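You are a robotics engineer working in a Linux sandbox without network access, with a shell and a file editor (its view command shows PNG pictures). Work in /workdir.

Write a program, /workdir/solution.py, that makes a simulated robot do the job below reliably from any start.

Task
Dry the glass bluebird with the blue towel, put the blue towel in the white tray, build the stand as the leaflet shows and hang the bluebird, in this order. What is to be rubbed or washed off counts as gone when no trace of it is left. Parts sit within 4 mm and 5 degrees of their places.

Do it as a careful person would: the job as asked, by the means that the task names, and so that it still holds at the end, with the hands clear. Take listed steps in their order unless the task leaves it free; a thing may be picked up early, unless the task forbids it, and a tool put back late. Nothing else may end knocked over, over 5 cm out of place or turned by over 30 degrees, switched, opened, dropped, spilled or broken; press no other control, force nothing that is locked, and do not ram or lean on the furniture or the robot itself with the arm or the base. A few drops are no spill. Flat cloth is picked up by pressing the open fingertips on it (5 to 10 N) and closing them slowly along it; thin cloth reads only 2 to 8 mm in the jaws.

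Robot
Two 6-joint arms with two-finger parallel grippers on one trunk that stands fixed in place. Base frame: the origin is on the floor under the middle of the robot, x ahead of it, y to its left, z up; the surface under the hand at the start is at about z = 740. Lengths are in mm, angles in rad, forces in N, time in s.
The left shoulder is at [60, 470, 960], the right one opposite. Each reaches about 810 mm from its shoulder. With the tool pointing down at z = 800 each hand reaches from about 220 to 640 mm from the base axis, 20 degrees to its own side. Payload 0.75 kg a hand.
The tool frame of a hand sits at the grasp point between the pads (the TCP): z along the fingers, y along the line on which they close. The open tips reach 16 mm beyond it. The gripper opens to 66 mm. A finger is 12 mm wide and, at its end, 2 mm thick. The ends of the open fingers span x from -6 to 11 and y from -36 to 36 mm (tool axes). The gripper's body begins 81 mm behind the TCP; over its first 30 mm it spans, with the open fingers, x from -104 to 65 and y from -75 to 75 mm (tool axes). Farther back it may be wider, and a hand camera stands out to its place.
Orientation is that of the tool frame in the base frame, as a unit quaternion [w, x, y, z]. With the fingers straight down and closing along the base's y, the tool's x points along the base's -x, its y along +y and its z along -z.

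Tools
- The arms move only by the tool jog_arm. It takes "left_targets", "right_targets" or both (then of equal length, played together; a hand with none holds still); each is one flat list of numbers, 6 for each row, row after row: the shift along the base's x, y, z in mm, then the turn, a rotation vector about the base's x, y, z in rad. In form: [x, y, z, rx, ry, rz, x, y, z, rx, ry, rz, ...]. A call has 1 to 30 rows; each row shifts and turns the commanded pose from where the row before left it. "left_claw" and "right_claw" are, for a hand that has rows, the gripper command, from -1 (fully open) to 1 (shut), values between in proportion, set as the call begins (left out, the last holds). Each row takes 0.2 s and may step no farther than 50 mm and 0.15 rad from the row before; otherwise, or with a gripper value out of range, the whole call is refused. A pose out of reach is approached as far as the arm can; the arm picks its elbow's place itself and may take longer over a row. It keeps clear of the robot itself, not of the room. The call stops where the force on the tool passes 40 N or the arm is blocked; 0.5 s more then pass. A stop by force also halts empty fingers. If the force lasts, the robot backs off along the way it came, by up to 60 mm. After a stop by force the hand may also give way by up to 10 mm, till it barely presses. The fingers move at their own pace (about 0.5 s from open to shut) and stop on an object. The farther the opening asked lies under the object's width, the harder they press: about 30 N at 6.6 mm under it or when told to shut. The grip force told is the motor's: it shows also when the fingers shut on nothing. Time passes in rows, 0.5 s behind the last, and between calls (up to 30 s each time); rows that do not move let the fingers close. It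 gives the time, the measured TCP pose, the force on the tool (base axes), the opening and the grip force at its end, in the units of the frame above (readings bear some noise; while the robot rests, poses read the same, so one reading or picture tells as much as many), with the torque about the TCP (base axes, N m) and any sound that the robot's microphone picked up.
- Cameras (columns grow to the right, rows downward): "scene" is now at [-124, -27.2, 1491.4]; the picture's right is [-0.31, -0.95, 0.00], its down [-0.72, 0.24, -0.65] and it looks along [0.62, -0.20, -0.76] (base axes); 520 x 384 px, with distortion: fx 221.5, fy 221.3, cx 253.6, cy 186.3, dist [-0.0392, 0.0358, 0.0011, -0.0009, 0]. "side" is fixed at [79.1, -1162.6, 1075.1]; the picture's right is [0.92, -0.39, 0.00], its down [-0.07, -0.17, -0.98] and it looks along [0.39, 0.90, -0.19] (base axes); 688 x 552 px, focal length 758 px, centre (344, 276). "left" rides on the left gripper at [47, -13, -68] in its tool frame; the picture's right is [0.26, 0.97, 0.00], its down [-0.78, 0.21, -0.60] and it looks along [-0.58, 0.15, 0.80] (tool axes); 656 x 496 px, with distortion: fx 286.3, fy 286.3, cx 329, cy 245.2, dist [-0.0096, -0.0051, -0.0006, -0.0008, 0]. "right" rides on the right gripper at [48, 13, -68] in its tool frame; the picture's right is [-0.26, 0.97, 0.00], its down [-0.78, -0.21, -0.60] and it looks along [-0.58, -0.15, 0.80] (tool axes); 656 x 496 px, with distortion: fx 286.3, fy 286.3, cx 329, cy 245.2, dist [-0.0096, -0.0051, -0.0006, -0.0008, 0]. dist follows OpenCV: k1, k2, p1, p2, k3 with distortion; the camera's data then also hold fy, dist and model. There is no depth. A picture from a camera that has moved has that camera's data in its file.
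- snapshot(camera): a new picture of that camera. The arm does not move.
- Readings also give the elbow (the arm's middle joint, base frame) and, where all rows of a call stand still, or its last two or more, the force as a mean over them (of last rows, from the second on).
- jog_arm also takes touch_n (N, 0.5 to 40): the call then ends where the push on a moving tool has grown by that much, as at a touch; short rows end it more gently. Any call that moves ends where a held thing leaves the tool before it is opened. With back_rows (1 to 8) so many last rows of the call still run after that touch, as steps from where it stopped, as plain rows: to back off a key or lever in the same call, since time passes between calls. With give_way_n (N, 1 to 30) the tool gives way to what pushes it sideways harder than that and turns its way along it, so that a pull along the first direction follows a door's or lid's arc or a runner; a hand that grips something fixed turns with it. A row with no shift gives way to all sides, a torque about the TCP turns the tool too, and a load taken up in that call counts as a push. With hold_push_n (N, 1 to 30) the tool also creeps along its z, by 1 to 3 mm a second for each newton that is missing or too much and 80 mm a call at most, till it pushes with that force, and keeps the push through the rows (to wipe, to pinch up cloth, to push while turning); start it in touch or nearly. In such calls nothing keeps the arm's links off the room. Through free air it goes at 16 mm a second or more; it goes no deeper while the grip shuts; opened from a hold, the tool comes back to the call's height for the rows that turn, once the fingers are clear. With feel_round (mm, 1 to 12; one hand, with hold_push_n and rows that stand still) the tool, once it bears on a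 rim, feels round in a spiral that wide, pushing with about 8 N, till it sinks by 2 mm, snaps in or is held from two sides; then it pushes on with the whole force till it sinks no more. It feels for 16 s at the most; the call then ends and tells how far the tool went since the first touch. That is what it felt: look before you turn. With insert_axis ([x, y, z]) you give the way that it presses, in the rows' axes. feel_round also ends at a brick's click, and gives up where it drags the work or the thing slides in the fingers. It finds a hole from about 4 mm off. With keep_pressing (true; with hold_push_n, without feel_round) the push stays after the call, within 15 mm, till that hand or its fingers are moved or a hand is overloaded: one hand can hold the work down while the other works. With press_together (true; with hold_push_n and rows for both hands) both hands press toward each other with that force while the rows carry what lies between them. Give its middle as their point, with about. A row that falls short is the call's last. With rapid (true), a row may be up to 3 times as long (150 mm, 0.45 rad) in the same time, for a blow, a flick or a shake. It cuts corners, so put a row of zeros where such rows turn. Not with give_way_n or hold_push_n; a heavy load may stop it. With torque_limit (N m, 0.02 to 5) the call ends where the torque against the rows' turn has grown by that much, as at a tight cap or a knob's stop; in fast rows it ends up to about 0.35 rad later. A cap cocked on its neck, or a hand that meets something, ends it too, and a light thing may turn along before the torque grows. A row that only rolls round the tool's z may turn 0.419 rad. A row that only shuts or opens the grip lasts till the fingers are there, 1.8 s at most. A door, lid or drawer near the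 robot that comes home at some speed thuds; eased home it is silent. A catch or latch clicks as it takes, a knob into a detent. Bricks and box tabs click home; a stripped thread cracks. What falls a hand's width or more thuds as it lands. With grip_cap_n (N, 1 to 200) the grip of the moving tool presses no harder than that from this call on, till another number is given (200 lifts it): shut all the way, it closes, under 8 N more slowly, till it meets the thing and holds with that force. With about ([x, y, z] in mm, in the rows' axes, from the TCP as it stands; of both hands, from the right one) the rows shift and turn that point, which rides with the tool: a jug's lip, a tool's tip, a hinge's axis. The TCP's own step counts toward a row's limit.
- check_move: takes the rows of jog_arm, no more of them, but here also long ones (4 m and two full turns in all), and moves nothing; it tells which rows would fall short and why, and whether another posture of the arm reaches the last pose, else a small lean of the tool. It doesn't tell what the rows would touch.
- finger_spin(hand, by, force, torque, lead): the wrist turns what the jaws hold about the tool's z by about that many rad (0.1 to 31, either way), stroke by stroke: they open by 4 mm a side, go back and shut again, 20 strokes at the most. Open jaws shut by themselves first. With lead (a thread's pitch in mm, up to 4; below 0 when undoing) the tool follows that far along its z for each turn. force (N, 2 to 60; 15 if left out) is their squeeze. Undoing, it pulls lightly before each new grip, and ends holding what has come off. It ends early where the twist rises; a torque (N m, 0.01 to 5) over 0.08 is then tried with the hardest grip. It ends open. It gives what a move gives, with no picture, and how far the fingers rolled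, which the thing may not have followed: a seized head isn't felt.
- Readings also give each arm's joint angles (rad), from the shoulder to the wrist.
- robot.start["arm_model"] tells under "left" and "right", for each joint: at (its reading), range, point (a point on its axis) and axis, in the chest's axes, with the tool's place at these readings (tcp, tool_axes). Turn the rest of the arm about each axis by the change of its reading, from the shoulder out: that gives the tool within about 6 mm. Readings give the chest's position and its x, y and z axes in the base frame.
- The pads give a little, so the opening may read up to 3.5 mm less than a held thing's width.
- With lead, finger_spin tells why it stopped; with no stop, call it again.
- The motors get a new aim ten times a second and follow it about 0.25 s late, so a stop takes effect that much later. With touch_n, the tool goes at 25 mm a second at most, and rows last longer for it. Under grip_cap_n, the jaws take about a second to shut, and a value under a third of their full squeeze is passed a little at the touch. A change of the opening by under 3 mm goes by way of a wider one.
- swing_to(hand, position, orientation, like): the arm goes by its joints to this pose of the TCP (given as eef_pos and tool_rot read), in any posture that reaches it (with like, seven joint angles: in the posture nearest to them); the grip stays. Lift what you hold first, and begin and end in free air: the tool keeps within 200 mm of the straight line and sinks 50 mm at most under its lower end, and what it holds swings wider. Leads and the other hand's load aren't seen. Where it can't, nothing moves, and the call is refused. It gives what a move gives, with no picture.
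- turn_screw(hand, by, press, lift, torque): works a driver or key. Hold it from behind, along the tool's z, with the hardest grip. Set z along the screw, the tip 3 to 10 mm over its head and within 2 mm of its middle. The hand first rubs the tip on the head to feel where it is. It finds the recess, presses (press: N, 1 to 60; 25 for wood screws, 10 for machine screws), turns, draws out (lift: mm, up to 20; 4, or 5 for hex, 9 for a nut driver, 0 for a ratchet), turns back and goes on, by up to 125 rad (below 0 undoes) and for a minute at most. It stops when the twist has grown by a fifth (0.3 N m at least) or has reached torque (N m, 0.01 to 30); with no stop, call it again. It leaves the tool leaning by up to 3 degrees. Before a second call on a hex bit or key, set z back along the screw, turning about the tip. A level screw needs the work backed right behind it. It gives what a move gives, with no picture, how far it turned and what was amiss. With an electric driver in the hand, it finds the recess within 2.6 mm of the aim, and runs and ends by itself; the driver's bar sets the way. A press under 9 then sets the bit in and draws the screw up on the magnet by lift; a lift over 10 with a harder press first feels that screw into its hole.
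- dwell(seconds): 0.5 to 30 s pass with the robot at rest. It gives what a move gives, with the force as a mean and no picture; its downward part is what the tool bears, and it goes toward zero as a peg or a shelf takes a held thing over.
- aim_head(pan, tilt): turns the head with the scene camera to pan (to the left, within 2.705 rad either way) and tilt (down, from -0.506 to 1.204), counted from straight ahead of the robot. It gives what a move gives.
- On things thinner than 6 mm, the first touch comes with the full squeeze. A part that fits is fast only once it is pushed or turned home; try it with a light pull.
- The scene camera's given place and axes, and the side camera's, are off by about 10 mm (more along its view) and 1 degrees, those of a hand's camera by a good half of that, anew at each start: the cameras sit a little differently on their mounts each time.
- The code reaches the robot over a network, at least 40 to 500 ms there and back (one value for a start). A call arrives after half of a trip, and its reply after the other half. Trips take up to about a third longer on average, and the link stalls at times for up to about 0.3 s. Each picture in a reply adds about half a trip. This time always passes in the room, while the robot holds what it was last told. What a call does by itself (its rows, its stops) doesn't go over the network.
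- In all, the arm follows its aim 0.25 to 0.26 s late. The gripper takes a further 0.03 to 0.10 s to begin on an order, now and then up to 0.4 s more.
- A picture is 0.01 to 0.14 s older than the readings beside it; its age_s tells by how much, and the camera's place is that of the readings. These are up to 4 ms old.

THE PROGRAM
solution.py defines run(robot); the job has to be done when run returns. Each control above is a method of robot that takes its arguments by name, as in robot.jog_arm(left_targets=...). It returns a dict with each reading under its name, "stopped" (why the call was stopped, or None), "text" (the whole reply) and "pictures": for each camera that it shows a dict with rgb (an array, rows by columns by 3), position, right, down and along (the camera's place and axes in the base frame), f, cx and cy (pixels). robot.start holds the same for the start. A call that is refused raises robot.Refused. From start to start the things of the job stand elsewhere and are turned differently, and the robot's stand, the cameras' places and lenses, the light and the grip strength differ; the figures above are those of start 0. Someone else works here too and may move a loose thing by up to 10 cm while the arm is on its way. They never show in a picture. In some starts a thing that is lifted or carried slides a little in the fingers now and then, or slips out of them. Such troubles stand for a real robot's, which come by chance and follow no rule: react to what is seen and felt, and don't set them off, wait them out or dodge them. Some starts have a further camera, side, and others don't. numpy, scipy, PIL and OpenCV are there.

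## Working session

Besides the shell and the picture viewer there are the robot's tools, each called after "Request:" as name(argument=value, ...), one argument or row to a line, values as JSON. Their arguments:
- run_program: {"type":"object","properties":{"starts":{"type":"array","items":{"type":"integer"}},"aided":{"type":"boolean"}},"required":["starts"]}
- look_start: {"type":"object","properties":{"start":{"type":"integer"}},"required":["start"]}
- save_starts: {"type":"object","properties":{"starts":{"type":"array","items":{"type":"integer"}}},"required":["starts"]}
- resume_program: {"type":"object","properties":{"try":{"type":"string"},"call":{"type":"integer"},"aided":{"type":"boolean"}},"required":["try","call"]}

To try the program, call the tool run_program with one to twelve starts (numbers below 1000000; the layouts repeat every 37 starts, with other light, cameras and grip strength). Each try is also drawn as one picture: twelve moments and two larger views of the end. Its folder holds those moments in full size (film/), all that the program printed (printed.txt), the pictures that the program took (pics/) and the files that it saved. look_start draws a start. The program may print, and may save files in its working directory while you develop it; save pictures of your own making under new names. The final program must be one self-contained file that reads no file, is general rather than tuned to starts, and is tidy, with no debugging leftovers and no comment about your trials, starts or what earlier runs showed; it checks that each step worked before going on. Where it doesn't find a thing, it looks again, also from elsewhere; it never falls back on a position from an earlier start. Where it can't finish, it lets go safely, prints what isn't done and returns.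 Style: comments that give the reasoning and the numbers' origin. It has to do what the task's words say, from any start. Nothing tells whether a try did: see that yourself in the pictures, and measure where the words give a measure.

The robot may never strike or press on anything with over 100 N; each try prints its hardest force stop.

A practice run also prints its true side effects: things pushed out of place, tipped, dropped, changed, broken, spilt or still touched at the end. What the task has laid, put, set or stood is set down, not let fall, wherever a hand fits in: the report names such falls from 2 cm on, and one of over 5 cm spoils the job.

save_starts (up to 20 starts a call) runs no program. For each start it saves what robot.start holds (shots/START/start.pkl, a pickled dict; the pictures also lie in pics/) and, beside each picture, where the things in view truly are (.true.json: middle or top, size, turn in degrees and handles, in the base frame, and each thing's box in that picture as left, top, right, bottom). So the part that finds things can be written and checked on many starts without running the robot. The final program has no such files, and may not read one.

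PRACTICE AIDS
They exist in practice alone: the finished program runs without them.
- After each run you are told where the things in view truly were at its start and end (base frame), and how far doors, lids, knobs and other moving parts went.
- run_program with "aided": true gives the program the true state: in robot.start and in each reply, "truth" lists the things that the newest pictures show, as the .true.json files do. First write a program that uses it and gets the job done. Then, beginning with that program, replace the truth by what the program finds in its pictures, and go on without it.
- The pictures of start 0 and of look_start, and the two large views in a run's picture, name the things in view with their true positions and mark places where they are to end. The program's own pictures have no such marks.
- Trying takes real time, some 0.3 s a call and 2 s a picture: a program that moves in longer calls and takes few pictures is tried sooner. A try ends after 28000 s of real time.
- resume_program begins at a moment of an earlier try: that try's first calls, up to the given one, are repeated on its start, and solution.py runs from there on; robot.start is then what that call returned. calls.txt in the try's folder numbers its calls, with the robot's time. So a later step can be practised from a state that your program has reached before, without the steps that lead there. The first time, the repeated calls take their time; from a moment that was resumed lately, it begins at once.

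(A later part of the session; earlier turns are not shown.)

```bash
cd /workdir && cat src/c_vision.py src/d_models.py
```

```text
# ----------------------------------------------------------------------------------------------
# Pictures
# ----------------------------------------------------------------------------------------------
class View:
    """One picture, with the camera's lens and its place as told. Its colours are divided by grey,
    the colour that this camera gives the table, so that the table reads about 1, 1, 1."""

    def __init__(self, picture, grey=130.0):
        # Cutting all channels where the first one overflows keeps a blinding white neutral.
        self.rgb = rgb = np.minimum(picture["rgb"] / grey, np.min(255 / grey)).astype(np.float32)
        self.height, self.width = rgb.shape[:2]
        self.focal = vec(picture["f"], picture.get("fy", picture["f"]))
        self.middle = vec(picture["cx"], picture["cy"])
        self.lens = np.asarray(picture.get("dist", np.zeros(5)), float)
        axes = np.column_stack([picture["right"], picture["down"], picture["along"]])
        self.told = pose(picture["position"], Rotation.from_matrix(axes).as_matrix())
        self.camera = self.told
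        self.hidden = np.zeros(rgb.shape[:2], bool)         # by the camera's own fingers
        self.arms = np.zeros((0, 4))                        # balls of the robot that may stand in the way

    def bent(self, n):
        k1, k2, p1, p2, k3 = self.lens
        x, y = n[..., 0], n[..., 1]
        r = np.minimum(x * x + y * y, 3.0)                  # past the picture's corners the model folds back
        g = 1 + r * (k1 + r * (k2 + r * k3))
        return np.stack([x * g + 2 * p1 * x * y + p2 * (r + 2 * x * x), y * g + p1 * (r + 2 * y * y) + 2 * p2 * x * y], -1)

    def pixel(self, points, camera=None):
        camera = self.camera if camera is None else camera
        d = (np.asarray(points, float) - camera[:3, 3]) @ camera[:3, :3]
        return self.middle + self.focal * self.bent(np.clip(d[..., :2] / np.maximum(d[..., 2:], 1e-3), -20, 20))

    def ray(self, pixels):
        want = (np.asarray(pixels, float) - self.middle) / self.focal
        n = want.copy()
        for _ in range(5):
            n += want - self.bent(n)
        return unit(np.concatenate([n, np.ones(n.shape[:-1] + (1,))], -1) @ self.camera[:3, :3].T)

    def on_level(self, pixels, z):
        d, eye = self.ray(pixels), self.camera[:3, 3]
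        return eye + d * ((z - eye[2]) / np.minimum(d[..., 2:], -1e-3))

    def sees(self, pixels, border=3):
        u, v = pixels[..., 0], pixels[..., 1]
        inside = (u > border) & (u < self.width - 1 - border) & (v > border) & (v < self.height - 1 - border)
        return inside & ~self.hidden[np.clip(v, 0, self.height - 1).astype(int), np.clip(u, 0, self.width - 1).astype(int)]

    def table_colour(self):
        """The commonest colour in front of the robot: from the median, by ever narrower means."""
        spots = np.mgrid[260:760:8, -650:250:8, TABLE:TABLE + 1].reshape(3, -1).T
        pixels = self.pixel(spots)
        colours = np.log(self.sample(pixels[self.sees(pixels)]) + 0.01)
        best = np.median(colours, 0)
        for width in (0.3, 0.2, 0.15, 0.1, 0.1):
            d = colours - best
            shade = d.mean(1, keepdims=True)
            best = best + np.average(d, 0, 1e-9 + np.exp(-((d - 0.8 * shade) ** 2).sum(1) / width ** 2 * 8))
        return np.exp(best)

    def colours(self):
        """For each pixel how far (0 to 1) it belongs to each class. Oak and brass are both warm;
        green lies about halfway from blue to red in oak and three quarters of the way in brass."""
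        r, g, b = np.moveaxis(cv2.GaussianBlur(self.rgb, (0, 0), 0.6), -1, 0)
        light, warm = (r + g + b) / 3, ramp((r - b) / (r + 0.1), 0.22, 0.42)
        blue = ramp((b - r) / (b + 0.1), 0.25, 0.42) * ramp((b - g) / (b + 0.1), 0.08, 0.18)
        return {"warm": warm, "brass": warm * ramp((g - b) / np.maximum(r - b, 0.01), 0.58, 0.67) * ramp(r, 0.25, 0.4),
                "blue": blue * ramp(b, 0.6, 0.8), "navy": blue * ramp(g, 0.7, 0.5),
                "dark": ramp(light, 0.66, 0.46) * (1 - warm), "white": ramp(light, 1.05, 1.3) * (1 - warm) * (1 - blue)}

    def sample(self, pixels, image=None):
        image = self.rgb if image is None else image
        flat_ = pixels.reshape(-1, pixels.shape[-2], 2).astype(np.float32)
        out = cv2.remap(image, flat_[..., 0], flat_[..., 1], cv2.INTER_LINEAR, borderMode=cv2.BORDER_REPLICATE)
        return out.reshape(pixels.shape[:-1] + image.shape[2:])


# ----------------------------------------------------------------------------------------------
# Models and their fit to pictures. A model is a list of shapes in the thing's own frame. Each
# shape gives the points of its outline as seen from an eye, and says which lines of sight it
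# blocks. An outline point carries its way out of the shape and a contrast: the weights of red,
# green and blue that are higher inside than outside.
# ----------------------------------------------------------------------------------------------
WARM = vec(0.6, 0.4, -1.0)          # brass or oak against anything grey, however bright
DARK = vec(-0.33, -0.33, -0.33)     # slate against the table
BRIGHT = -DARK
GLOW = vec(0.9, 0.7, -0.6)          # a lit brass or oak face against slate or shade
HOLE = vec(-1.0, -0.8, 0.0)         # a hole in brass or oak
YELLOW = vec(-0.8, 2.2, -1.4)       # brass against oak as well as against grey
BLUE = vec(-1.2, 0.0, 0.9)          # dark blue glass against its lead
TEAL = vec(-1.2, 0.6, 0.6)


def outline(points, tangents, outward, contrast):
    points = np.asarray(points, float)
    return np.hstack([points] + [np.broadcast_to(a, points.shape) for a in (tangents, outward, contrast)])


def spaced(a, b, step):
    n = max(int(norm(b - a) / step), 2)
    return a + (b - a) * ((np.arange(n) + 0.5) / n)[:, None]


class Prism:
    """A rectangle (x0, x1, y0, y1, z) swept to another. skip names the faces (axis, end) whose
    edges do not count, such as the one on the table, which contact shadow blurs. With rounding the
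    shape is that much larger all round."""

    def __init__(self, lower, upper, contrast, step=4.0, skip=(), rounding=0.0):
        self.rounding = rounding
        c = np.array([[[(r[i], r[2 + j], r[4]) for r in (lower, upper)] for j in (0, 1)] for i in (0, 1)], float)
        self.normals, self.offsets, self.edges = np.zeros((3, 2, 3)), np.zeros((3, 2)), []
        for axis, end in np.ndindex(3, 2):
            face = c.take(end, axis)
            n = unit(np.cross(face[1, 1] - face[0, 0], face[0, 1] - face[1, 0]))
            n *= np.sign(n @ (face.mean((0, 1)) - c.mean((0, 1, 2))))
            self.normals[axis, end], self.offsets[axis, end] = n, n @ face[0, 0]
        for k, a, b in np.ndindex(3, 2, 2) if contrast is not None else ():
            one, two = ((k + 1) % 3, a), ((k + 2) % 3, b)
            if one not in skip and two not in skip:
                p, q = np.transpose(c, (one[0], two[0], k, 3))[a, b]
                way = unit(self.normals[one] + self.normals[two])
                self.edges.append((one, two, outline(spaced(p, q, step), unit(q - p), way, contrast)))
        self.corners = c.reshape(-1, 3)

    def outline(self, eye):
        facing = self.normals @ eye > self.offsets
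        parts = [rows.copy() for one, two, rows in self.edges if facing[one] != facing[two]]
        for rows in parts if self.rounding else ():
            way = unit(np.cross(rows[0, 3:6], eye - rows[0, :3]))
            rows[:, :3] += self.rounding * way * np.sign(way @ rows[0, 6:9])
        return parts

    def blocks(self, points, eye):
        normals = self.normals.reshape(6, 3)
        depth, rate = self.offsets.ravel() + 0.55 * self.rounding - 0.3 - points @ normals.T, (eye - points) @ normals.T
        t = depth / np.where(np.abs(rate) < 1e-9, 1e-9, rate)
        return np.where(rate < 0, t, 0).max(1).clip(0) < np.where(rate >= 0, t, 1).min(1).clip(None, 1)


def cuboid(low, high, contrast, step=4.0, skip=(), rounding=0.0):
    (x0, y0, z0), (x1, y1, z1) = np.add(low, rounding), np.subtract(high, rounding)
    return Prism((x0, x1, y0, y1, z0), (x0, x1, y0, y1, z1), contrast, step, skip, rounding)


class Cylinder:
    """From a to b; with tip it tapers to that radius. With rim, the edge of its end at b counts."""

    def __init__(self, a, b, radius, contrast, step=4.0, tip=None, rim=False):
        self.a, self.b = np.asarray(a, float), np.asarray(b, float)
        self.radii, self.rim = (radius, radius if tip is None else tip), rim
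        self.radius, self.contrast, self.step, self.axis = min(self.radii), contrast, step, unit(self.b - self.a)

    def outline(self, eye):
        along, length = (eye - self.a) @ self.axis, norm(self.b - self.a)
        across = eye - self.a - along * self.axis
        c = (self.radii[0] + (self.radii[1] - self.radii[0]) * along / length) / max(norm(across), 1e-6)
        if abs(c) >= 1 or self.contrast is None:
            return []
        u = unit(across)
        v, parts = np.cross(self.axis, u), []
        for w in (c * u + s * np.sqrt(1 - c * c) * v for s in (-1, 1)):
            p, q = self.a + self.radii[0] * w, self.b + self.radii[1] * w
            parts.append(outline(spaced(p, q, self.step), unit(q - p), w, self.contrast))
        if self.rim:
            turns = vec(-1.1, -0.8, -0.3, 0.3, 0.8, 1.1)[:, None]
            w = np.cos(turns) * (-u if along > length else u) + np.sin(turns) * v
            parts.append(outline(self.b + self.radii[1] * w, np.cross(self.axis, w), unit(w + self.axis), self.contrast))
        return parts

    def blocks(self, points, eye):
        d, o = eye - points, points - self.a
        da, oa = d @ self.axis, o @ self.axis
        dr, orr = d - da[:, None] * self.axis, o - oa[:, None] * self.axis
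        a, b = (dr * dr).sum(1) + 1e-9, (dr * orr).sum(1)
        root = b * b - a * ((orr * orr).sum(1) - (self.radius - 0.3) ** 2)
        s = np.sqrt(np.maximum(root, 0))
        da = np.where(np.abs(da) < 1e-9, 1e-9, da)
        caps = np.array([0.3 - oa, norm(self.b - self.a) - 0.3 - oa]) / da
        return (root > 0) & (np.maximum(np.maximum((-b - s) / a, caps.min(0)), 0)
                             < np.minimum(np.minimum((-b + s) / a, caps.max(0)), 1))


class Mark:
    """A closed line (counter-clockwise about its normal) on a flat face."""

    def __init__(self, corners, normal, contrast, step=2.0):
        corners, self.normal = np.asarray(corners, float), np.asarray(normal, float)
        parts = []
        for a, b in zip(corners, np.roll(corners, -1, 0)):
            points = spaced(a, b, step) if norm(b - a) > 1.5 * step else [(a + b) / 2]
            parts.append(outline(points, unit(b - a), np.cross(unit(b - a), self.normal), contrast))
        self.rows = np.vstack(parts)

    def outline(self, eye):
        return [self.rows] if unit(eye - self.rows[0, :3]) @ self.normal > 0.15 else []

    def blocks(self, points, eye):
        return np.zeros(len(points), bool)


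def circle(centre, radius, contrast, up=1, n=20):
    a = up * np.arange(n) * 2 * np.pi / n
    ring = np.c_[np.cos(a), np.sin(a), 0 * a] * radius / np.cos(np.pi / n)
    return Mark(np.asarray(centre, float) + ring, up * EZ, contrast, step=99)


def rectangle(centre, half_x, half_y, contrast, step=2.0, up=1):
    corners = np.array([(-1, -1, 0), (1, -1, 0), (1, 1, 0), (-1, 1, 0)][::up]) * (half_x, half_y, 0)
    return Mark(np.asarray(centre, float) + corners, up * EZ, contrast, step)


def visible_outline(view, camera, things, k):
    """The outline points of things[k] that the camera sees; things is a list of (model, pose)."""
    model, T = things[k]
    eye = camera[:3, 3]
    rows = [r for shape in model for r in shape.outline(at(inv(T), eye))]
    if not rows:
        return np.zeros((0, 12))
    rows = np.vstack(rows)
    world = at(T, rows[:, :3])
    keep = view.sees(view.pixel(world, camera)) & ((world - eye) @ camera[:3, 2] > 20) & ~balls_block(view.arms, world, eye)
    for other, U in things:
        back = inv(U)
        for shape in other:
            keep &= ~shape.blocks(at(back, world), at(back, eye))
    return rows[keep]


def find_edges(view, camera, T, rows, reach):
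    """For each outline point the best edge within reach units across it: its pixel, the outline's
    normal there (units to a pixel) and the edge's strength. A unit is 0.8 px and 0.25 mm together."""
    p = view.pixel(at(T, rows[:, :3]), camera)
    t = unit(view.pixel(at(T, rows[:, :3] + 0.1 * rows[:, 3:6]), camera) - p)
    n = np.c_[t[:, 1], -t[:, 0]]
    out = view.pixel(at(T, rows[:, :3] + 0.1 * rows[:, 6:9]), camera) - p
    size = 0.8 + 0.25 * view.focal[0] / np.linalg.norm(at(T, rows[:, :3]) - camera[:3, 3], axis=1)
    n *= np.where((n * out).sum(1) < 0, -size, size)[:, None]
    s = np.arange(-reach - 2, reach + 2.01, 0.5)
    line = p[:, None] + s[:, None] * n[:, None]
    colours = sum(view.sample(line + side * t[:, None]) for side in (-1.0, 0.0, 1.0)) / 3
    fall = -ndimage.gaussian_filter1d((colours * rows[:, None, 9:]).sum(-1), 1.6, axis=1, order=1) * 2
    fall *= view.sees(line, 1)
    peak = np.zeros(fall.shape, bool)
    peak[:, 3:-3] = ((fall[:, 1:-1] >= fall[:, :-2]) & (fall[:, 1:-1] > fall[:, 2:]))[:, 2:-2]
    worth = np.where(peak, np.sqrt(np.maximum(fall, 0)) * np.exp(-0.5 * (s / (0.8 * reach)) ** 2), 0)
    i, j = np.arange(len(p)), np.clip(worth.argmax(1), 1, len(s) - 2)
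    a, b, c = fall[i, j - 1], fall[i, j], fall[i, j + 1]
    offset = s[j] + 0.25 * np.clip((a - c) / np.minimum(a - 2 * b + c, -1e-9), -1, 1)
    return p + offset[:, None] * n, n / size[:, None] ** 2, np.where(worth.max(1) > 0, b, 0)



# ----------------------------------------------------------------------------------------------
# The things, measured in close pictures from the hands
# ----------------------------------------------------------------------------------------------
def finger_model(s):
    def across(a, b):
        return sorted((s * a, s * b))
    return [Prism((-13.8, 16.0, *across(3.5, 17.4), -20), (-1.15, 8.75, *across(0, 1.8), 16), DARK, 1.5, [(2, 0)])]


FINGERS = {s: finger_model(s) for s in (-1, 1)}
# The hump at a finger's root, as corners of its hull; it only serves to mask the picture.
FINGER_HUMP = np.array([(x, y, z) for x in (-18.5, 20.5) for y, z in ((4, -26), (19, -26), (29, -36), (33, -46), (28, -62), (4, -62))], float)


def finger_mask(view, mount, opening):
    mask = np.zeros((view.height, view.width), np.uint8)
    for s in (-1, 1):
        for corners in (FINGERS[s][0].corners, FINGER_HUMP * (1, s, 1)):
            hull = cv2.convexHull(view.pixel(corners + (0, s * opening / 2, 0), mount).astype(np.float32))
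            cv2.fillConvexPoly(mask, np.round(hull).astype(np.int32), 1)
    return cv2.dilate(mask, np.ones((7, 7), np.uint8)) > 0


# The base: origin under its middle, x along it, the name plate toward -y.
SLAB_TOP, SOCKET_TOP, SOCKET_X, SOCKET_RADIUS = 20.5, 34.0, 75.5, 9.7
BASE = [cuboid((-100, -45, 0), (100, 45, SLAB_TOP), DARK, 5.0, [(2, 0)]), rectangle((0, -31, SLAB_TOP + 0.3), 35.4, 9.25, GLOW, 3.0)]
for _x in (-SOCKET_X, SOCKET_X):
    BASE += [Cylinder((_x, 0, SLAB_TOP), (_x, 0, SOCKET_TOP), SOCKET_RADIUS, None),
             circle((_x, 0, SOCKET_TOP), SOCKET_RADIUS, GLOW), circle((_x, 0, SOCKET_TOP), 4.86, HOLE, n=12)]


# An upright: origin in its foot, z along it. Soft edges make brass look 0.3 mm thinner than it is.
ROD_LENGTH, ROD_SHOULDER = 206.0, 186.5
ROD = [Cylinder((0, 0, 30), (0, 0, 0), 4.4, YELLOW, 2.0, rim=True),
       Cylinder((0, 0, 30), (0, 0, ROD_SHOULDER), 4.4, YELLOW, 5.0, rim=True),
       Cylinder((0, 0, ROD_SHOULDER), (0, 0, 203.5), 2.55, YELLOW, 2.0),
       Cylinder((0, 0, 203.5), (0, 0, ROD_LENGTH), 2.55, YELLOW, 1.0, tip=1.2, rim=True)]

# Their holder: origin under the first hole, x along it. The third hole is empty.
HOLDER_TOP, HOLDER_FLOOR, HOLDER_HOLES = 36.5, 4.0, (0.0, 50.0)
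HOLDER = [cuboid((-18.5, -15.7, 0), (125.5, 15.7, HOLDER_TOP), WARM, 5.0, [(2, 0)]), circle((106, 0, HOLDER_TOP), 3.7, HOLE, n=10)]

# The bar: origin in its middle, x along it, the holes along z. It is the same either way up.
BAR_HALF = 8.0
BAR = [cuboid((-90.2, -7.7, -7.7), (90.2, 7.7, 7.7), WARM)]
for _up in (-1, 1):
    BAR += [circle((x, 0, _up * BAR_HALF), 3.3, HOLE, _up, 10) for x in (-SOCKET_X, SOCKET_X)]
    BAR += [rectangle((0, 0, _up * BAR_HALF), 3.3, 3.3, HOLE, 2.0, _up)]

# The hook: origin under the middle of its cube, the peg toward -z, the wire toward -y.
CUBE, PEG = 14.5, 19.3
WIRE = np.array([(0, -6.7, 6.2), (0, -20, 6.2), (0, -30.3, 1.4), (0, -42, 6.6)])
HOOK = [cuboid((-6.7, -6.7, 0), (6.7, 6.7, CUBE), YELLOW, 2.0, rounding=1.5),
        cuboid((-2.8, -2.8, 2.8 - PEG), (2.8, 2.8, 0), YELLOW, 2.0, [(2, 0), (2, 1)]),
        Prism((-1.6, 1.6, -1.6, 1.6, -PEG), (-2.8, 2.8, -2.8, 2.8, 2.8 - PEG), YELLOW, 1.5, [(2, 1)])]
HOOK += [Cylinder(a, b, 1.1, YELLOW, 2.0) for a, b in zip(WIRE, WIRE[1:])]

# The bird: origin under its middle as it lies, the ring toward +y, the beak toward +x. The panes
# were traced on a picture rectified to its face, each counter-clockwise.
BIRD_FACE, RING = 3.5, vec(-0.5, 75.0, 2.5)
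PANES = [(BLUE, (-1.4, 65.2, -4.4, 57, -4.6, 43.7, -2.8, 37.9, 4, 27.2, 13.6, 23.4, 23.2, 14.7, 22, 22.8, 12.4, 38.6, 3.7, 48.8)),
         (BLUE, (-52.7, 33.3, -51.5, 23.9, -44.4, 16.6, -28.2, 13.6, -15, 15.2, -17.4, 22.4, -29.9, 23.5, -41.2, 26.6)),
         (BLUE, (-44.2, 12.5, -42.3, 6.5, -35.6, 0.9, -24.3, -1.1, -2, 3, -13, 11.5, -25.7, 10.3)),
         (BLUE, (-14.2, 22.9, -7.9, 11.1, 0.7, 5.5, 7.3, 11.2, 19.4, 12.5, 11.7, 21.2, -1.2, 24.1)),
         (BLUE, (22.6, 8.8, 10.6, 9.1, 3.8, 3.8, 4.9, -3, 10.6, -10.2, 17.7, -3.5)),
         (BLUE, (-21.9, -5.1, -18, -9.3, -10.5, -11.6, 0.4, -6, 0.9, 0.9)),
         (BLUE, (-11.9, -14.9, -6, -18.8, 1.6, -16, 8.2, -11.5, 3.1, -7.9)),
         (BLUE, (-2.6, -31.4, -10, -41, -18.9, -57.9, -23.5, -71.7, -22.2, -80.3, -12.8, -74.8, -11.7, -55.8, -7.9, -48, -1.2, -41.8)),
         (BLUE, (-1.4, -44.9, -6, -50.7, -9.2, -59.5, -9.1, -74.4, -2.8, -74.4, 0.7, -70, -1, -62.7)),
         (BLUE, (33.9, 14.5, 38.7, 4.6, 46.2, 2.6, 44.9, 8, 39.8, 14)),
         (WARM, (30.9, 12.7, 25.6, 8.4, 23.4, -1.1, 16.5, -9.2, 25.2, -9, 32.4, -12.9, 35.7, -7.3, 41.4, -1.3, 36.2, 3)),
         (WARM, (2, -45.1, 2.6, -60.5, 8.3, -63.3, 16.3, -63.6, 24.2, -60.1, 30.3, -56.1, 16.4, -45.8)),
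         (TEAL, (31.4, -25.2, 12.4, -38.4, 31.7, -52.9, 33.2, -44.3, 33.7, -29.8)),
         (BRIGHT, (-0.3, -27.6, 1.9, -36.4, 10.1, -35.2, 20.6, -29.7, 29.2, -21.2, 30.9, -15.1, 19, -11.5, 11.3, -13.1, 2.5, -20.1))]
PANES = [(contrast, np.c_[np.reshape(xy, (-1, 2)), np.full(len(xy) // 2, BIRD_FACE)]) for contrast, xy in PANES]
BIRD = [Mark(corners, EZ, contrast, 4.0) for contrast, corners in PANES]

# The padded block that the bird lies on, in the bird's own axes.
BLOCK_TOP = 45.0
BLOCK = [cuboid((-39, -70, 0), (39, 56, BLOCK_TOP), None)]

# The tray: the outside of its rim, with corners of 15 mm radius.
TRAY_HALF, TRAY_TOP = vec(95.6, 83.0), 22.0
TRAY = [Mark([(*(np.sign(heading(a + np.pi / 4)[:2]) * (TRAY_HALF - 15) + 15 * heading(a + b)[:2]), TRAY_TOP)
              for a in np.arange(4) * np.pi / 2 for b in np.linspace(0, np.pi / 2, 4)], EZ, BRIGHT, 8.0)]

# The leaflet: a sheet of 420 x 300 mm that leans back; origin under its front edge, x along that.
LEAFLET_HALF, LEAFLET_TOP = 210.5, vec(0, 148, 267)
LEAFLET_SHEET = np.array([vec(-LEAFLET_HALF, 0, 4), vec(LEAFLET_HALF, 0, 4), LEAFLET_TOP + LEAFLET_HALF * EX, LEAFLET_TOP - LEAFLET_HALF * EX])
LEAFLET = [Mark(LEAFLET_SHEET, unit(np.cross(EX, LEAFLET_TOP)), BRIGHT, 14.0)]
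```

```bash
cd /workdir && cat src/d_things.py src/d_things_search.py
```

```text
# ----------------------------------------------------------------------------------------------
# How the things can be held. A grasp is the tool's pose in the thing's frame.
# ----------------------------------------------------------------------------------------------
PAD_X = 3.5         # the middle of the pads, along the tool's x


class Grasps:
    """Each entry: the point between the pads, the line on which they close, the way the fingers
    point, how far the tips reach past that point, the thing's width there, and a cost."""

    def __init__(self, entries):
        poses, rest = [], []
        for point, closing, way, depth, width, cost in entries:
            for y in (unit(closing), -unit(closing)):
                R = np.column_stack([np.cross(y, way), y, way])
                poses.append(pose(point - R @ (PAD_X, 0, 16 - depth), R))
                rest.append((width, cost))
        self.poses = np.array(poses)
        self.widths, self.costs = np.array(rest).T


def degrees(*a):
    return np.radians(np.arange(*a))


def rod_grasps():
    return Grasps([(vec(0, 0, height), heading(a + np.pi / 2), np.sin(tilt) * heading(a) - np.cos(tilt) * EZ, 10, 9.5, 0.4 * abs(tilt - 1.3))
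                   for a in degrees(0, 360, 15) for tilt in degrees(45, 106, 15) for height in (110,)])


def bar_grasps():
    return Grasps([(vec(x, 0, 0), EY, np.sin(tilt) * EX - up * np.cos(tilt) * EZ, 4.5 - 1.5 * abs(tilt), 15.6, 0.5 * abs(tilt) + abs(x) / 60)
                   for tilt in degrees(-70, 71, 10) for x in (-40, -20, 0, 20, 40) for up in (-1, 1)])


def hook_grasps():
    return Grasps([(vec(0, 0, 8), EX, np.sin(tilt) * EY - np.cos(tilt) * EZ, 4, 13.6, 0.3 * abs(tilt)) for tilt in degrees(-180, 180, 10)])


def bird_grasps():
    """Across the tail's root: one pad in the notch behind it (x = -7), one on the belly (x = 36.5)."""
    return Grasps([(vec(14.7, -29, 2.5), EX, np.sin(tilt) * EY - np.cos(tilt) * EZ, 1.5, 43.5, abs(tilt - 0.3)) for tilt in degrees(-20, 21, 10)])


def base_grasps():
    """The slab is too wide for the jaws, so the base is held by a socket; the tips stay 2.5 mm off the slab."""
    return Grasps([(vec(x, 0, 29), heading(a + np.pi / 2), np.sin(tilt) * heading(a) - np.cos(tilt) * EZ,
                    (6 - 5 * np.sin(tilt)) / np.cos(tilt), 2 * SOCKET_RADIUS, 0.5 * tilt)
                   for x in (-SOCKET_X, SOCKET_X) for a in degrees(0, 360, 15) for tilt in degrees(0, 46, 15)])


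def towel_grasps():
    return Grasps([(vec(0, 0, 5 * np.sin(tilt)), heading(a + np.pi / 2), np.sin(tilt) * heading(a) - np.cos(tilt) * EZ, 0, 66, tilt + 0.2 * abs(np.sin(a)))
                   for a in degrees(0, 360, 15) for tilt in degrees(0, 41, 10)])


# ----------------------------------------------------------------------------------------------
# What the things look like from afar: groups of points that should show a colour class, or not
# ----------------------------------------------------------------------------------------------
def grid(xs, ys, z):
    return np.array([(x, y, z) for x in xs for y in ys], float)


def border(x0, x1, y0, y1, z, step):
    corners = np.array([(x0, y0, z), (x1, y0, z), (x1, y1, z), (x0, y1, z)], float)
    return np.vstack([spaced(a, b, step) for a, b in zip(corners, np.roll(corners, -1, 0))])


def pane_middles(contrast):
    return np.array([share * corners[k] + (1 - share) * corners.mean(0) for c, corners in PANES if c is contrast
                     for share, k in ((0.35, 0), (0.35, len(corners) // 2))])


def on_sheet(points):
    return at(SHEET_FRAME, points[:, [0, 2, 1]])


SHEET_FRAME = pose(R=about(0, -np.arctan2(LEAFLET_TOP[1], LEAFLET_TOP[2])))
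LOOKS = {
    "base": [("warm", grid(range(-28, 29, 14), (-35, -27), SLAB_TOP)), ("dark", border(-92, 92, -17, 38, SLAB_TOP, 22)),
             ("warm", np.array([(x, 0, SOCKET_TOP) + 7 * heading(a) for x in (-SOCKET_X, SOCKET_X) for a in range(6)])),
             ("not dark", border(-116, 116, -61, 61, 10, 24))],
    "upright": [("brass", spaced(vec(0, 0, 0), vec(0, 0, ROD_LENGTH), 10)),
                ("not brass", np.vstack([spaced(vec(*d, 0), vec(*d, ROD_LENGTH), 30) for d in ((0, 13), (0, -13))]))],
    "holder": [("warm", border(-13, 120, -9, 9, 30, 16)), ("not warm", border(-38, 145, -36, 36, 18, 20)),
               *[("warm", spaced(vec(x, 0, 60), vec(x, 0, 180), 15)) for x in HOLDER_HOLES]],
    "bar": [("warm", border(-86, 86, -4, 4, 4, 12)), ("not warm", border(-103, 103, -21, 21, 0, 14))],
    "bird": [("navy", pane_middles(BLUE)), ("warm", pane_middles(WARM)), ("not dark", pane_middles(BRIGHT)),
             ("not navy", border(-62, 56, -90, 78, BIRD_FACE, 24))],
    "tray": [("white", grid(range(-75, 76, 25), range(-60, 61, 24), 5)), ("not white", border(-112, 112, -100, 100, 12, 22))],
    "leaflet": [("white", on_sheet(border(-200, 200, 12, 290, 0, 25))), ("not white", grid(range(-200, 201, 20), (-14,), 0)),
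                ("not white", on_sheet(grid((-226, 226), range(0, 61, 15), 0))), ("not white", on_sheet(grid((105, 135, 165), (45, 70), 0)))],
}


class Kind:
    """rests: the ways it may lie on the table. twins: the poses that look much the same from afar."""

    def __init__(self, edges=(), solids=(), grasps=None, rests=(np.eye(4),), twins=()):
        self.edges, self.solids, self.grasps, self.rests, self.twins = edges, solids, grasps, np.array(rests), (np.eye(4), *twins)
        self.balls = np.vstack([np.zeros((0, 4))] + [box.balls() for box in solids])


KINDS = {
    "base": Kind(BASE, [Box((-100, -45, 0), (100, 45, SLAB_TOP)), Box((-36, -41, 19), (36, -21, 21))]
                 + [Box((x - 9.7, -9.7, SLAB_TOP), (x + 9.7, 9.7, SOCKET_TOP)) for x in (-SOCKET_X, SOCKET_X)], base_grasps()),
    "upright": Kind(ROD, [Box((-4.5, -4.5, z), (4.5, 4.5, z + ROD_LENGTH / 2)) for z in (0, ROD_LENGTH / 2)], rod_grasps(),
                    [pose((0, 0, 4.7), about(1, np.pi / 2))], [pose((0, 0, ROD_LENGTH), about(0, np.pi))]),
    "holder": Kind(HOLDER, [Box((-19, -16, 0), (126, 16, HOLDER_TOP))]),
    "bar": Kind(BAR, [Box((x, -8, -8), (x + 90, 8, 8)) for x in (-90, 0)], bar_grasps(), [pose((0, 0, BAR_HALF))], [pose(R=about(0, np.pi / 2))]),
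    "hook": Kind(HOOK, [Box((-6.7, -6.7, 0), (6.7, 6.7, CUBE)), Box((-3, -3, -PEG), (3, 3, 0)), Box((-1.5, -43, 0), (1.5, -6.7, 7.5))], hook_grasps()),
    "bird": Kind(BIRD, [Box((-53, -12, 0), (47, 36, 5)), Box((-8, 36, 0), (22, 66, 5)), Box((-7, 66, 1), (6, 82, 4)),
                        Box((-3, -46, 0), (33, -12, 5)), Box((-25, -82, 0), (33, -46, 5))], bird_grasps(), [pose((0, 0, BLOCK_TOP))]),
    "block": Kind(BLOCK, [Box((-39, -70, 0), (39, 56, BLOCK_TOP))]),
    "tray": Kind(TRAY, [Box((*-TRAY_HALF, 0), (*TRAY_HALF, TRAY_TOP + 2))], twins=[pose(R=about(2, np.pi / 2))]),
    "towel": Kind((), [Box((-75, -85, 0), (75, 85, 25))], towel_grasps()),
    "leaflet": Kind(LEAFLET, [Box((-LEAFLET_HALF, -3, 0), (LEAFLET_HALF, 60, norm(LEAFLET_TOP)), SHEET_FRAME)]),
}
KINDS.update({"finger%+d" % s: Kind(FINGERS[s]) for s in (-1, 1)})


def kind_of(name):
    return KINDS[name.split()[-1]]


# ----------------------------------------------------------------------------------------------
# Searching a picture for a thing, with no guess of where it is
# ----------------------------------------------------------------------------------------------
def on_table(p):
    """The part of the table that the arms can work on."""
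    return (p[..., 0] > 190) & (p[..., 0] < 900) & (p[..., 1] > -850) & (p[..., 1] < 560)


def climb(poses, score, steps, rng, keep=60):
    """Random hill climbing from the best of the poses; steps gives each round's spread."""
    values = score(poses)
    for spread in steps:
        best = np.argsort(-values)[:keep]
        poses, values, keep = poses[best], values[best], max(8, int(0.8 * keep))
        d = rng.normal(size=(600 // len(best), len(best), 6)) * spread
        tried = pose(poses[:, :3, 3] + d[..., :3], about(2, d[..., 5]) @ about(1, d[..., 4]) @ about(0, d[..., 3]) @ poses[:, :3, :3])
        tried = np.concatenate([poses[None], tried])
        values = score(tried.reshape(-1, 4, 4)).reshape(len(tried), -1)
        poses, values = tried[values.argmax(0), np.arange(len(best))], values.max(0)
    order = np.argsort(-values)
    return poses[order], values[order]


class Search:
    """A view together with the depth at which known things and the other arm cover it."""

    def __init__(self, view, boxes, rng):
        self.view, self.rng, self.eye = view, rng, view.camera[:3, 3]
        rays = view.ray(np.mgrid[1.5:view.width:4, 1.5:view.height:4].T)
        depth = np.min([np.full(rays.shape[:2], 1e4)] + [box.entry(self.eye, rays, 3.0) for box in boxes], 0)
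        for *centre, radius in view.arms:
            along = rays @ (centre - self.eye)
            depth[(along > 0) & (norm(centre - self.eye) ** 2 - along ** 2 < radius ** 2)] = 0
        self.depth = np.where(view.hidden, 0, cv2.resize(depth, (view.width, view.height), interpolation=cv2.INTER_NEAREST))
        self.depth[[0, -1]] = self.depth[:, [0, -1]] = 0

    def read(self, points, image, behind=20.0):
        """The image at the points, and whether these are in sight. What is known hides a point
        unless it lies more than behind past it, for there the colour is that thing's own."""
        u, v = np.moveaxis(np.clip(self.view.pixel(points) + 0.5, 0, (self.view.width - 1, self.view.height - 1)).astype(int), -1, 0)
        return image[v, u], self.depth[v, u] > np.linalg.norm(points - self.eye, axis=-1) + behind

    def likeness(self, kind, poses):
        """From 0 to 1; a geometric mean, so that each group must agree. Unseen points give 0.45."""
        logs = []
        for colour, points in LOOKS[kind]:
            values, seen = self.read(at(poses, points), self.view.colours[colour.split()[-1]])
            logs.append(np.log(0.03 + np.where(seen, 1 - values if colour.startswith("not") else values, 0.45).mean(-1)))
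        return np.exp(np.mean(logs, 0)) - 0.03

    def in_sight(self, kind, T):
        return min(self.read(at(T, points), self.depth)[1].mean() for _, points in LOOKS[kind][:2])

    def find(self, kind, rests):
        """The likeliest pose and its likeness. Each guess puts a point of the first group on a
        pixel of its colour."""
        colour, points = LOOKS[kind][0]
        pixels, n = np.argwhere((self.view.colours[colour] > 0.5) & (self.depth > 0))[:, ::-1], 5000
        spots = self.view.on_level(pixels, TABLE + at(rests[0], points)[:, 2].mean())
        # Far pixels cover more of the table, so they are drawn more often; flat views mislead.
        steep = unit(self.eye - spots)[:, 2] > (0.2 if kind == "leaflet" else 0.5)
        chance = (steep & on_table(spots) & self.read(spots, self.depth)[1]) * ((spots - self.eye) ** 2).sum(1)
        if not chance.any():
            return None, 0.0
        guess = pose(R=about(2, self.rng.uniform(-np.pi, np.pi, n))) @ rests[self.rng.integers(len(rests), size=n)]
        offsets = at(guess, points)[np.arange(n), self.rng.integers(len(points), size=n)]
        spots = self.view.on_level(self.rng.choice(pixels, n, p=chance / chance.sum()), TABLE + offsets[:, 2:])
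        size = np.linalg.norm(points - points.mean(0), axis=1).max() + 40
        middle = pose(np.vstack([p for _, p in LOOKS[kind]]).mean(0))       # turn about the middle
        poses, values = climb(shifted(guess, spots - offsets) @ middle, lambda T: self.likeness(kind, T @ inv(middle)) * on_table(T[:, :3, 3]),
                              [s * vec(1, 1, 0, 0, 0, 1.3 / size) for s in (14, 12, 10, 8, 6, 5, 4, 3, 2, 1.5)], self.rng)
        return poses[0] @ inv(middle), float(values[0])

    def off_brass(self):
        """How many pixels each pixel lies outside (below 0: inside) the brass, glints filled in."""
        brass = ndimage.binary_fill_holes(cv2.GaussianBlur(self.view.colours["brass"], (0, 0), 0.7) > 0.42)
        return np.where(brass, 0.5 - ndimage.distance_transform_edt(brass), ndimage.distance_transform_edt(~brass) - 0.5)

    def lumps(self, slack=0.0):
        """The places of brass lumps as thick as the hook's cube, the likeliest first."""
        thick = -self.off_brass
        pixels = np.argwhere((thick > 1.4) & (thick == ndimage.maximum_filter(thick, 15)))[:, ::-1]
        spots = self.view.on_level(pixels, TABLE + 16)
        radius = thick[pixels[:, 1], pixels[:, 0]] * ((spots - self.eye) @ self.view.camera[:3, 2]) / self.view.focal[0]
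        keep = on_table(spots) & self.read(spots, thick, 0)[1] & (np.abs(radius - 8) < 3.5 + slack) & (unit(self.eye - spots)[:, 2] > 0.3)
        return spots[keep][np.argsort(np.abs(radius[keep] - 8))]

    def hook_misfit(self, lump):
        """A function of hook poses: by how many mm, on average, the hook sticks out of the brass
        and the brass about the lump out of the hook."""
        scale = (lump - self.eye) @ self.view.camera[:3, 2] / self.view.focal[0]
        pixels = np.argwhere((self.off_brass < 0) & (self.depth > norm(lump - self.eye) + 30))[:, ::-1]
        pixels = pixels[np.linalg.norm(pixels - self.view.pixel(lump), axis=1) * scale < 55]
        pixels = self.rng.permutation(pixels)[:70].astype(np.float32)

        def misfit(poses):
            centres = at(poses, HOOK_BALLS[:, :3])
            off, seen = self.read(centres, self.off_brass, 0)
            out = np.where(seen, np.clip(off * scale + 0.8 * HOOK_BALLS[:, 3], 0, 8), 1.5).mean(1)
            if not len(pixels):
                return out + 8
            apart = np.linalg.norm(self.view.pixel(centres).astype(np.float32)[:, None] - pixels[:, None], axis=-1)
            return out + np.clip((apart * scale - HOOK_BALLS[:, 3]).min(-1), 0, 6).mean(1)
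        return misfit


# About the middle of its cube.
HOOK_MIDDLE = pose((0, 0, CUBE / 2))
HOOK_BALLS = np.vstack([[(0, 0, CUBE / 2, 7)], [(x, y, CUBE / 2 + z, 3.5) for x in (-3.6, 3.6) for y in (-3.6, 3.6) for z in (-4, 4)],
                        balls_along((0, 0, -3), (0, 0, -16.5), 3.0), *[balls_along(a, b, 1.2, 4.5)[1:] for a, b in zip(WIRE, WIRE[1:])]])
HOOK_BALLS[:, 2] -= CUBE / 2


def find_hook(searches, near, rng):
    """The pose in which the hook best explains the brass in all the views, and its misfit. It may
    lie, stand or lean in any way, so all turns are tried about each lump and at several heights."""
    last = max(searches, key=lambda search: unit(search.eye - near)[2])       # the steepest view
    lumps = [p for p in last.lumps(2.0) if norm(p - near) < 70][:3]
    best = (None, np.inf)
    for lump in lumps:
        misfits = [search.hook_misfit(lump) for search in searches]
        line = last.view.on_level(last.view.pixel(lump), TABLE + np.arange(5.0, 60.0)[:, None])
        centre = line[np.argmin(sum(np.where(*s.read(line, s.off_brass, 0)[::-1], 0) for s in searches))]

        def score(poses):
            sunk = np.clip(TABLE - 1.5 - (at(poses, HOOK_BALLS[:, :3])[..., 2] - HOOK_BALLS[:, 3]).min(1), 0, None)
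            return -sum(misfit(poses) for misfit in misfits) / len(misfits) - 0.1 * sunk

        poses, values = climb(pose(centre, Rotation.random(2000, rng).as_matrix()), score,
                              [s * vec(1, 1, 1, 0.08, 0.08, 0.08) for s in (2.5, 2.5, 2, 2, 1.5, 1.5, 1, 1, 0.7, 0.7, 0.5, 0.4, 0.3)], rng)
        if -values[0] < best[1]:
            best = (poses[0] @ inv(HOOK_MIDDLE), float(-values[0]))
    return best


def glints(view, T, step=0.4):
    """For each pane of the bird at T its brightest small spot, in units of the table's brightness;
    NaN where the pane is out of sight. Dry glass is even, while each bead of water glints."""
    plane = np.mgrid[-60:55:step, -90:75:step, BIRD_FACE:BIRD_FACE + 1].T[0]
    pixels = view.pixel(at(T, plane))
    face = cv2.GaussianBlur(view.sample(pixels), (0, 0), 0.3 / step)
    spots = cv2.morphologyEx(face, cv2.MORPH_TOPHAT, cv2.getStructuringElement(cv2.MORPH_ELLIPSE, (9, 9))).mean(-1)
    peaks, seen, out = spots == ndimage.maximum_filter(spots, 5), view.sees(pixels, 8), []
    for _, corners in PANES:
        pane = cv2.fillPoly(np.zeros(spots.shape, np.uint8), [np.round((corners[:, :2] - plane[0, 0, :2]) / step).astype(np.int32)], 1)
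        inner = cv2.distanceTransform(pane, cv2.DIST_L2, 5) * step > 2.0        # clear of the bright lead
        out.append((spots * peaks)[inner & seen].max() if seen[inner].mean() > 0.8 else np.nan)
    return np.array(out)
```

```bash
cd /workdir && cat src/e_belief.py
```

```text
# ----------------------------------------------------------------------------------------------
# What is known. One Kalman filter holds the errors of both arms and of the cameras' mounts along
# with the poses of the things, so every picture of a known thing also calibrates the arm.
# ----------------------------------------------------------------------------------------------
# An arm's error: six joint offsets, the shift (3) and lean (2) of its foot, the hand's sag and the
# shoulder's. The spreads cover the 2 to 6 degrees and few millimetres that the readings may be off.
ARM_ERROR = vec(0, -0.004, 0, 0, 0, 0, 0, 0, -2, 0, 0, -0.005, 0)
ARM_SPREAD = vec(0.025, 0.012, 0.012, 0.05, 0.025, 0.04, 3, 3, 3, 0.006, 0.006, 0.002, 0.004)
# What that leaves unexplained at one posture; it fades as the arm moves on.
SLACK_SPREAD = vec(0.5, 0.5, 0.5, 0.003, 0.003, 0.003)
MOUNT_SPREAD = vec(6, 6, 6, 0.008, 0.008, 0.008)
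# The part of one fit's error that more edge points would not average away.
FIT_FLOOR = vec(0.12, 0.12, 0.12, 0.0015, 0.0015, 0.0015)
FOUND_SPREAD = vec(3, 3, 3, 0.05, 0.05, 0.03)       # of a pose that a search gives
BLOOM = 0.35        # px by which blur may shift all edges of a thing outward or inward


def lying(shift, yaw):
    """The spread of a thing that rests flat on the table."""
    return vec(shift, shift, 0.1, 0.001, 0.001, yaw)


def loose(shift, angle):
    return vec(shift, shift, shift, angle, angle, angle)


def spread_about(spread, lever):
    """The covariance of a pose whose errors are the given ones at a point lever short of its origin."""
    J = carried_to(np.eye(6), lever)
    return J @ np.diag(np.square(spread)) @ J.T


def bent_arm(side, q, error):
    """The true tool pose for read joints q; q or error may be an array."""
    e = np.asarray(error, float)
    q = q + e[..., :6]
    q[..., 1] += e[..., 12] * np.sin(q[..., 1] + UPPER_KINK)
    T = forward(side, q)[0]
    lean = about(0, e[..., 9]) @ about(1, e[..., 10])
    p = (lean @ (T[..., :3, 3] - SHOULDER[side])[..., None])[..., 0] + SHOULDER[side] + e[..., 6:9]
    sag = e[..., 11:12] * np.cross(T[..., :3, 2] - 0.16 * T[..., :3, 0], -EZ)
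    return pose(p, about(0, sag[..., 0]) @ about(1, sag[..., 1]) @ lean @ T[..., :3, :3])


def carried_to(J, lever):
    """The Jacobian of a pose's nudge, for a point that lies lever away on the same body."""
    return np.vstack([J[:3] + np.cross(J[3:].T, lever).T, J[3:]])


class Belief:
    def __init__(self):
        self.value, self.slot, self.parent, self.joints = {}, {}, {}, {}
        self.P = np.zeros((0, 0))

    def put(self, name, value, spread, parent=None):
        """Sets a vector or a pose (in the parent's frame) anew. spread may be a covariance."""
        cov = np.diag(np.square(spread)) if np.ndim(spread) == 1 else spread
        if name not in self.slot:
            self.slot[name] = slice(len(self.P), len(self.P) + len(cov))
            self.P = np.pad(self.P, (0, len(cov)))
        s = self.slot[name]
        self.P[s, :], self.P[:, s] = 0, 0
        self.P[s, s] = cov
        self.value[name], self.parent[name] = np.array(value, float), parent

    def attach(self, name, parent):
        """From now on the thing moves with parent (None: it stays put). What is known of it is kept."""
        J = self.jacobian(name) if parent is None else self.relative(name, parent)
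        outer = np.eye(4) if parent is None else self[parent]
        change = np.eye(len(self.P))
        change[self.slot[name]] = np.kron(np.eye(2), outer[:3, :3].T) @ J
        self.value[name], self.parent[name], self.P = inv(outer) @ self[name], parent, change @ self.P @ change.T

    def loosen(self, name, spread):
        s = self.slot[name]
        self.P[s, s] += np.diag(np.square(spread)) if np.ndim(spread) == 1 else spread

    def doubt(self, name):
        return np.sqrt(np.diag(self.P)[self.slot[name]])

    def move_arm(self, side, q):
        way = norm((q - self.joints.get(side, q)) * vec(1, 1, 1, 0.5, 0.5, 0.3))
        self.joints[side] = q
        if way > 1e-4:
            keep, s = np.exp(-0.05 - way / 0.4), self.slot[side + " slack"]
            self.value[side + " slack"] = keep * self.value[side + " slack"]
            self.P[s, :] *= keep
            self.P[:, s] *= keep
            self.P[s, s] += np.diag(SLACK_SPREAD ** 2) * (1 - keep ** 2)

    def tool_at(self, side, q, value=None):
        value = value or self.value
        T, slack = bent_arm(side, q, value[side]), value[side + " slack"]
        return pose(T[..., :3, 3] + slack[:3], turn(slack[3:]) @ T[..., :3, :3])

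    def __getitem__(self, name):
        return self.frame(name, self.value)

    def frame(self, name, value):
        if name in SHOULDER:
            return self.tool_at(name, self.joints[name], value)
        return value[name] if self.parent[name] is None else self.frame(self.parent[name], value) @ value[name]

    def jacobian(self, name):
        """How a frame is nudged (base axes, about its origin) by a change of the state."""
        J = np.zeros((6, len(self.P)))
        if name in SHOULDER:
            steps = np.vstack([0 * ARM_SPREAD, np.diag(0.01 * ARM_SPREAD)])
            T = bent_arm(name, self.joints[name], self.value[name] + steps)
            d = np.c_[T[1:, :3, 3] - T[0, :3, 3], turn_of(T[1:, :3, :3] @ T[0, :3, :3].T)]
            J[:, self.slot[name]] = d.T / (0.01 * ARM_SPREAD)
            J[:, self.slot[name + " slack"]] = np.eye(6)
        elif self.parent[name] is None:
            J[:, self.slot[name]] = np.eye(6)
        else:
            outer = self[self.parent[name]]
            J = carried_to(self.jacobian(self.parent[name]), self[name][:3, 3] - outer[:3, 3])
            J[:, self.slot[name]] += np.kron(np.eye(2), outer[:3, :3])
        return J

    def relative(self, name, other):
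        """How name is nudged as seen from other."""
        return self.jacobian(name) - carried_to(self.jacobian(other), self[name][:3, 3] - self[other][:3, 3])

    def between(self, name, point, other):
        """The covariance (base axes) of a point of one thing as seen from another."""
        J = carried_to(self.relative(name, other), self[name][:3, :3] @ point)[:3]
        return J @ self.P @ J.T

    def changed(self, step):
        return {name: nudged(v, step[self.slot[name]]) if v.ndim == 2 else v + step[self.slot[name]]
                for name, v in self.value.items()}

    def measure(self, H, miss, spread):
        """Takes in that H @ (change of the state) should be miss."""
        H = np.atleast_2d(H)
        gain = self.P @ H.T @ np.linalg.inv(H @ self.P @ H.T + np.diag(np.square(np.atleast_1d(spread))))
        self.value = self.changed(gain @ np.atleast_1d(miss))
        self.P -= gain @ H @ self.P
        self.P = (self.P + self.P.T) / 2

    def fit(self, views, names, blockers=(), tries=1, rng=None, found=None):
        """Fits the named things' outlines to the views, from the present guess (or from where a
        search has found the first thing) and from tries - 1 draws about it. Returns the best Fit;
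        nothing changes until it is accepted."""
        pairs = [(view, k) for view in views for k in range(len(names))]
        H = np.vstack([self.relative(names[k], view.name) for view, k in pairs])
        first, P, best = np.zeros(len(self.P)), self.P, None
        if found is not None:
            gain = P @ H[:6].T @ np.linalg.inv(H[:6] @ P @ H[:6].T + np.diag(FOUND_SPREAD ** 2))
            first, P = gain @ gap_between(self[names[0]], found), P - gain @ H[:6] @ P
        for attempt in range(tries):
            start = first
            if attempt:
                w, v = np.linalg.eigh(P)
                start = first + 1.2 * v @ (np.sqrt(np.maximum(w, 0)) * rng.normal(size=len(w)))
            fit = Fit(self, pairs, list(names) + list(blockers), H, start, H @ P @ H.T)
            if best is None or fit.score > best.score:
                best = fit
            if best.share > 0.9 and best.surprise < 12:
                break
        return best

    def state(self):
        return dict(self.value), dict(self.slot), dict(self.parent), self.P.copy()

    def restore(self, state):
        self.value, self.slot, self.parent, self.P = dict(state[0]), dict(state[1]), dict(state[2]), state[3].copy()

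    def accept(self, fit):
        self.value = self.changed(fit.step)
        self.P -= fit.gain @ fit.H @ self.P
        self.P = (self.P + self.P.T) / 2


class Fit:
    """An iterated Kalman update on edge points, sought within an ever smaller reach."""

    def __init__(self, belief, pairs, names, H, step, doubt):
        self.H, self.step, self.gain = H, step, np.zeros(H.T.shape)
        self.count = self.matched = 0
        self.share, self.surprise, self.score, self.parts = 0.0, 0.0, -1e9, {}
        PH = belief.P @ H.T
        S, size = H @ PH, len(H)
        reach = None
        while True:
            value = belief.changed(self.step)
            things = [(kind_of(n).edges, belief.frame(n, value)) for n in names]
            seen = []
            for i, (view, k) in enumerate(pairs):
                camera, T = belief.frame(view.name, value), things[k][1]
                rows = visible_outline(view, camera, things, k)
                if len(rows) > 3:
                    seen.append((slice(6 * i, 6 * i + 6), view, camera, T, rows, names[k]))
            if not seen:
                return
            if reach is None:           # begin as wide as the outline may be off
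                wide = [np.sqrt(np.mean(np.sum((G @ doubt[s, s]) * G, 1))) for s, view, camera, T, rows, _ in seen
                        for G in [self.slopes(view, camera, T, rows, n) for n in np.eye(2)]]
                reach = float(np.clip(3 * max(wide), 4, 24))
            terms = []
            for s, view, camera, T, rows, name in seen:
                edge, normal, strength = find_edges(view, camera, T, rows, reach)
                miss = ((edge - view.pixel(at(T, rows[:, :3]), camera)) * normal).sum(1)
                terms.append((s, self.slopes(view, camera, T, rows, normal), miss, np.clip(strength / 0.04 - 0.25, 0, 1), name))
            now = after = H @ self.step
            for scale in (1.0, 0.5, 0.3, 0.25):
                N, pull = np.zeros((size, size)), np.zeros(size)
                for s, G, miss, trust, _ in terms:
                    w = trust / (1 + ((miss - G @ (after - now)[s]) / (scale * reach)) ** 2) ** 2 / (0.3 + 0.25 * reach) ** 2
                    GW = (G - w @ G / (w.sum() + BLOOM ** -2)).T * w       # a bloom of the whole outline tells nothing
                    soften = np.linalg.inv(np.eye(6) + GW @ G * FIT_FLOOR ** 2)
                    N[s, s], pull[s] = soften @ GW @ G, soften @ GW @ (miss + G @ now[s])
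                damp = np.linalg.inv(np.eye(size) + N @ S)
                after = S @ damp @ pull
            self.step, self.gain = PH @ damp @ pull, PH @ damp @ N
            if reach == 2:
                break
            reach = max(2, reach * 0.72)
        self.surprise = float(after @ damp @ pull)       # chi-square of the change
        for s, G, miss, trust, name in terms:
            good = int(((trust > 0.3) & (np.abs(miss - G @ (after - now)[s]) < 1.0)).sum())
            self.parts[name] = np.add(self.parts.get(name, 0), (good, len(miss)))
        self.matched, self.count = np.sum(list(self.parts.values()), 0)
        self.share = self.matched / self.count
        self.score = self.matched - 0.5 * (self.count - self.matched) - 0.3 * self.surprise

    @staticmethod
    def slopes(view, camera, T, rows, normal):
        """Pixels along the normals for each nudge of the thing."""
        points = at(T, rows[:, :3])
        here = view.pixel(points, camera)
        g = np.stack([((view.pixel(points + 0.05 * e, camera) - here) * normal).sum(1) for e in np.eye(3)], 1) / 0.05
        return np.hstack([g, np.cross(points - T[:3, 3], g)])
```

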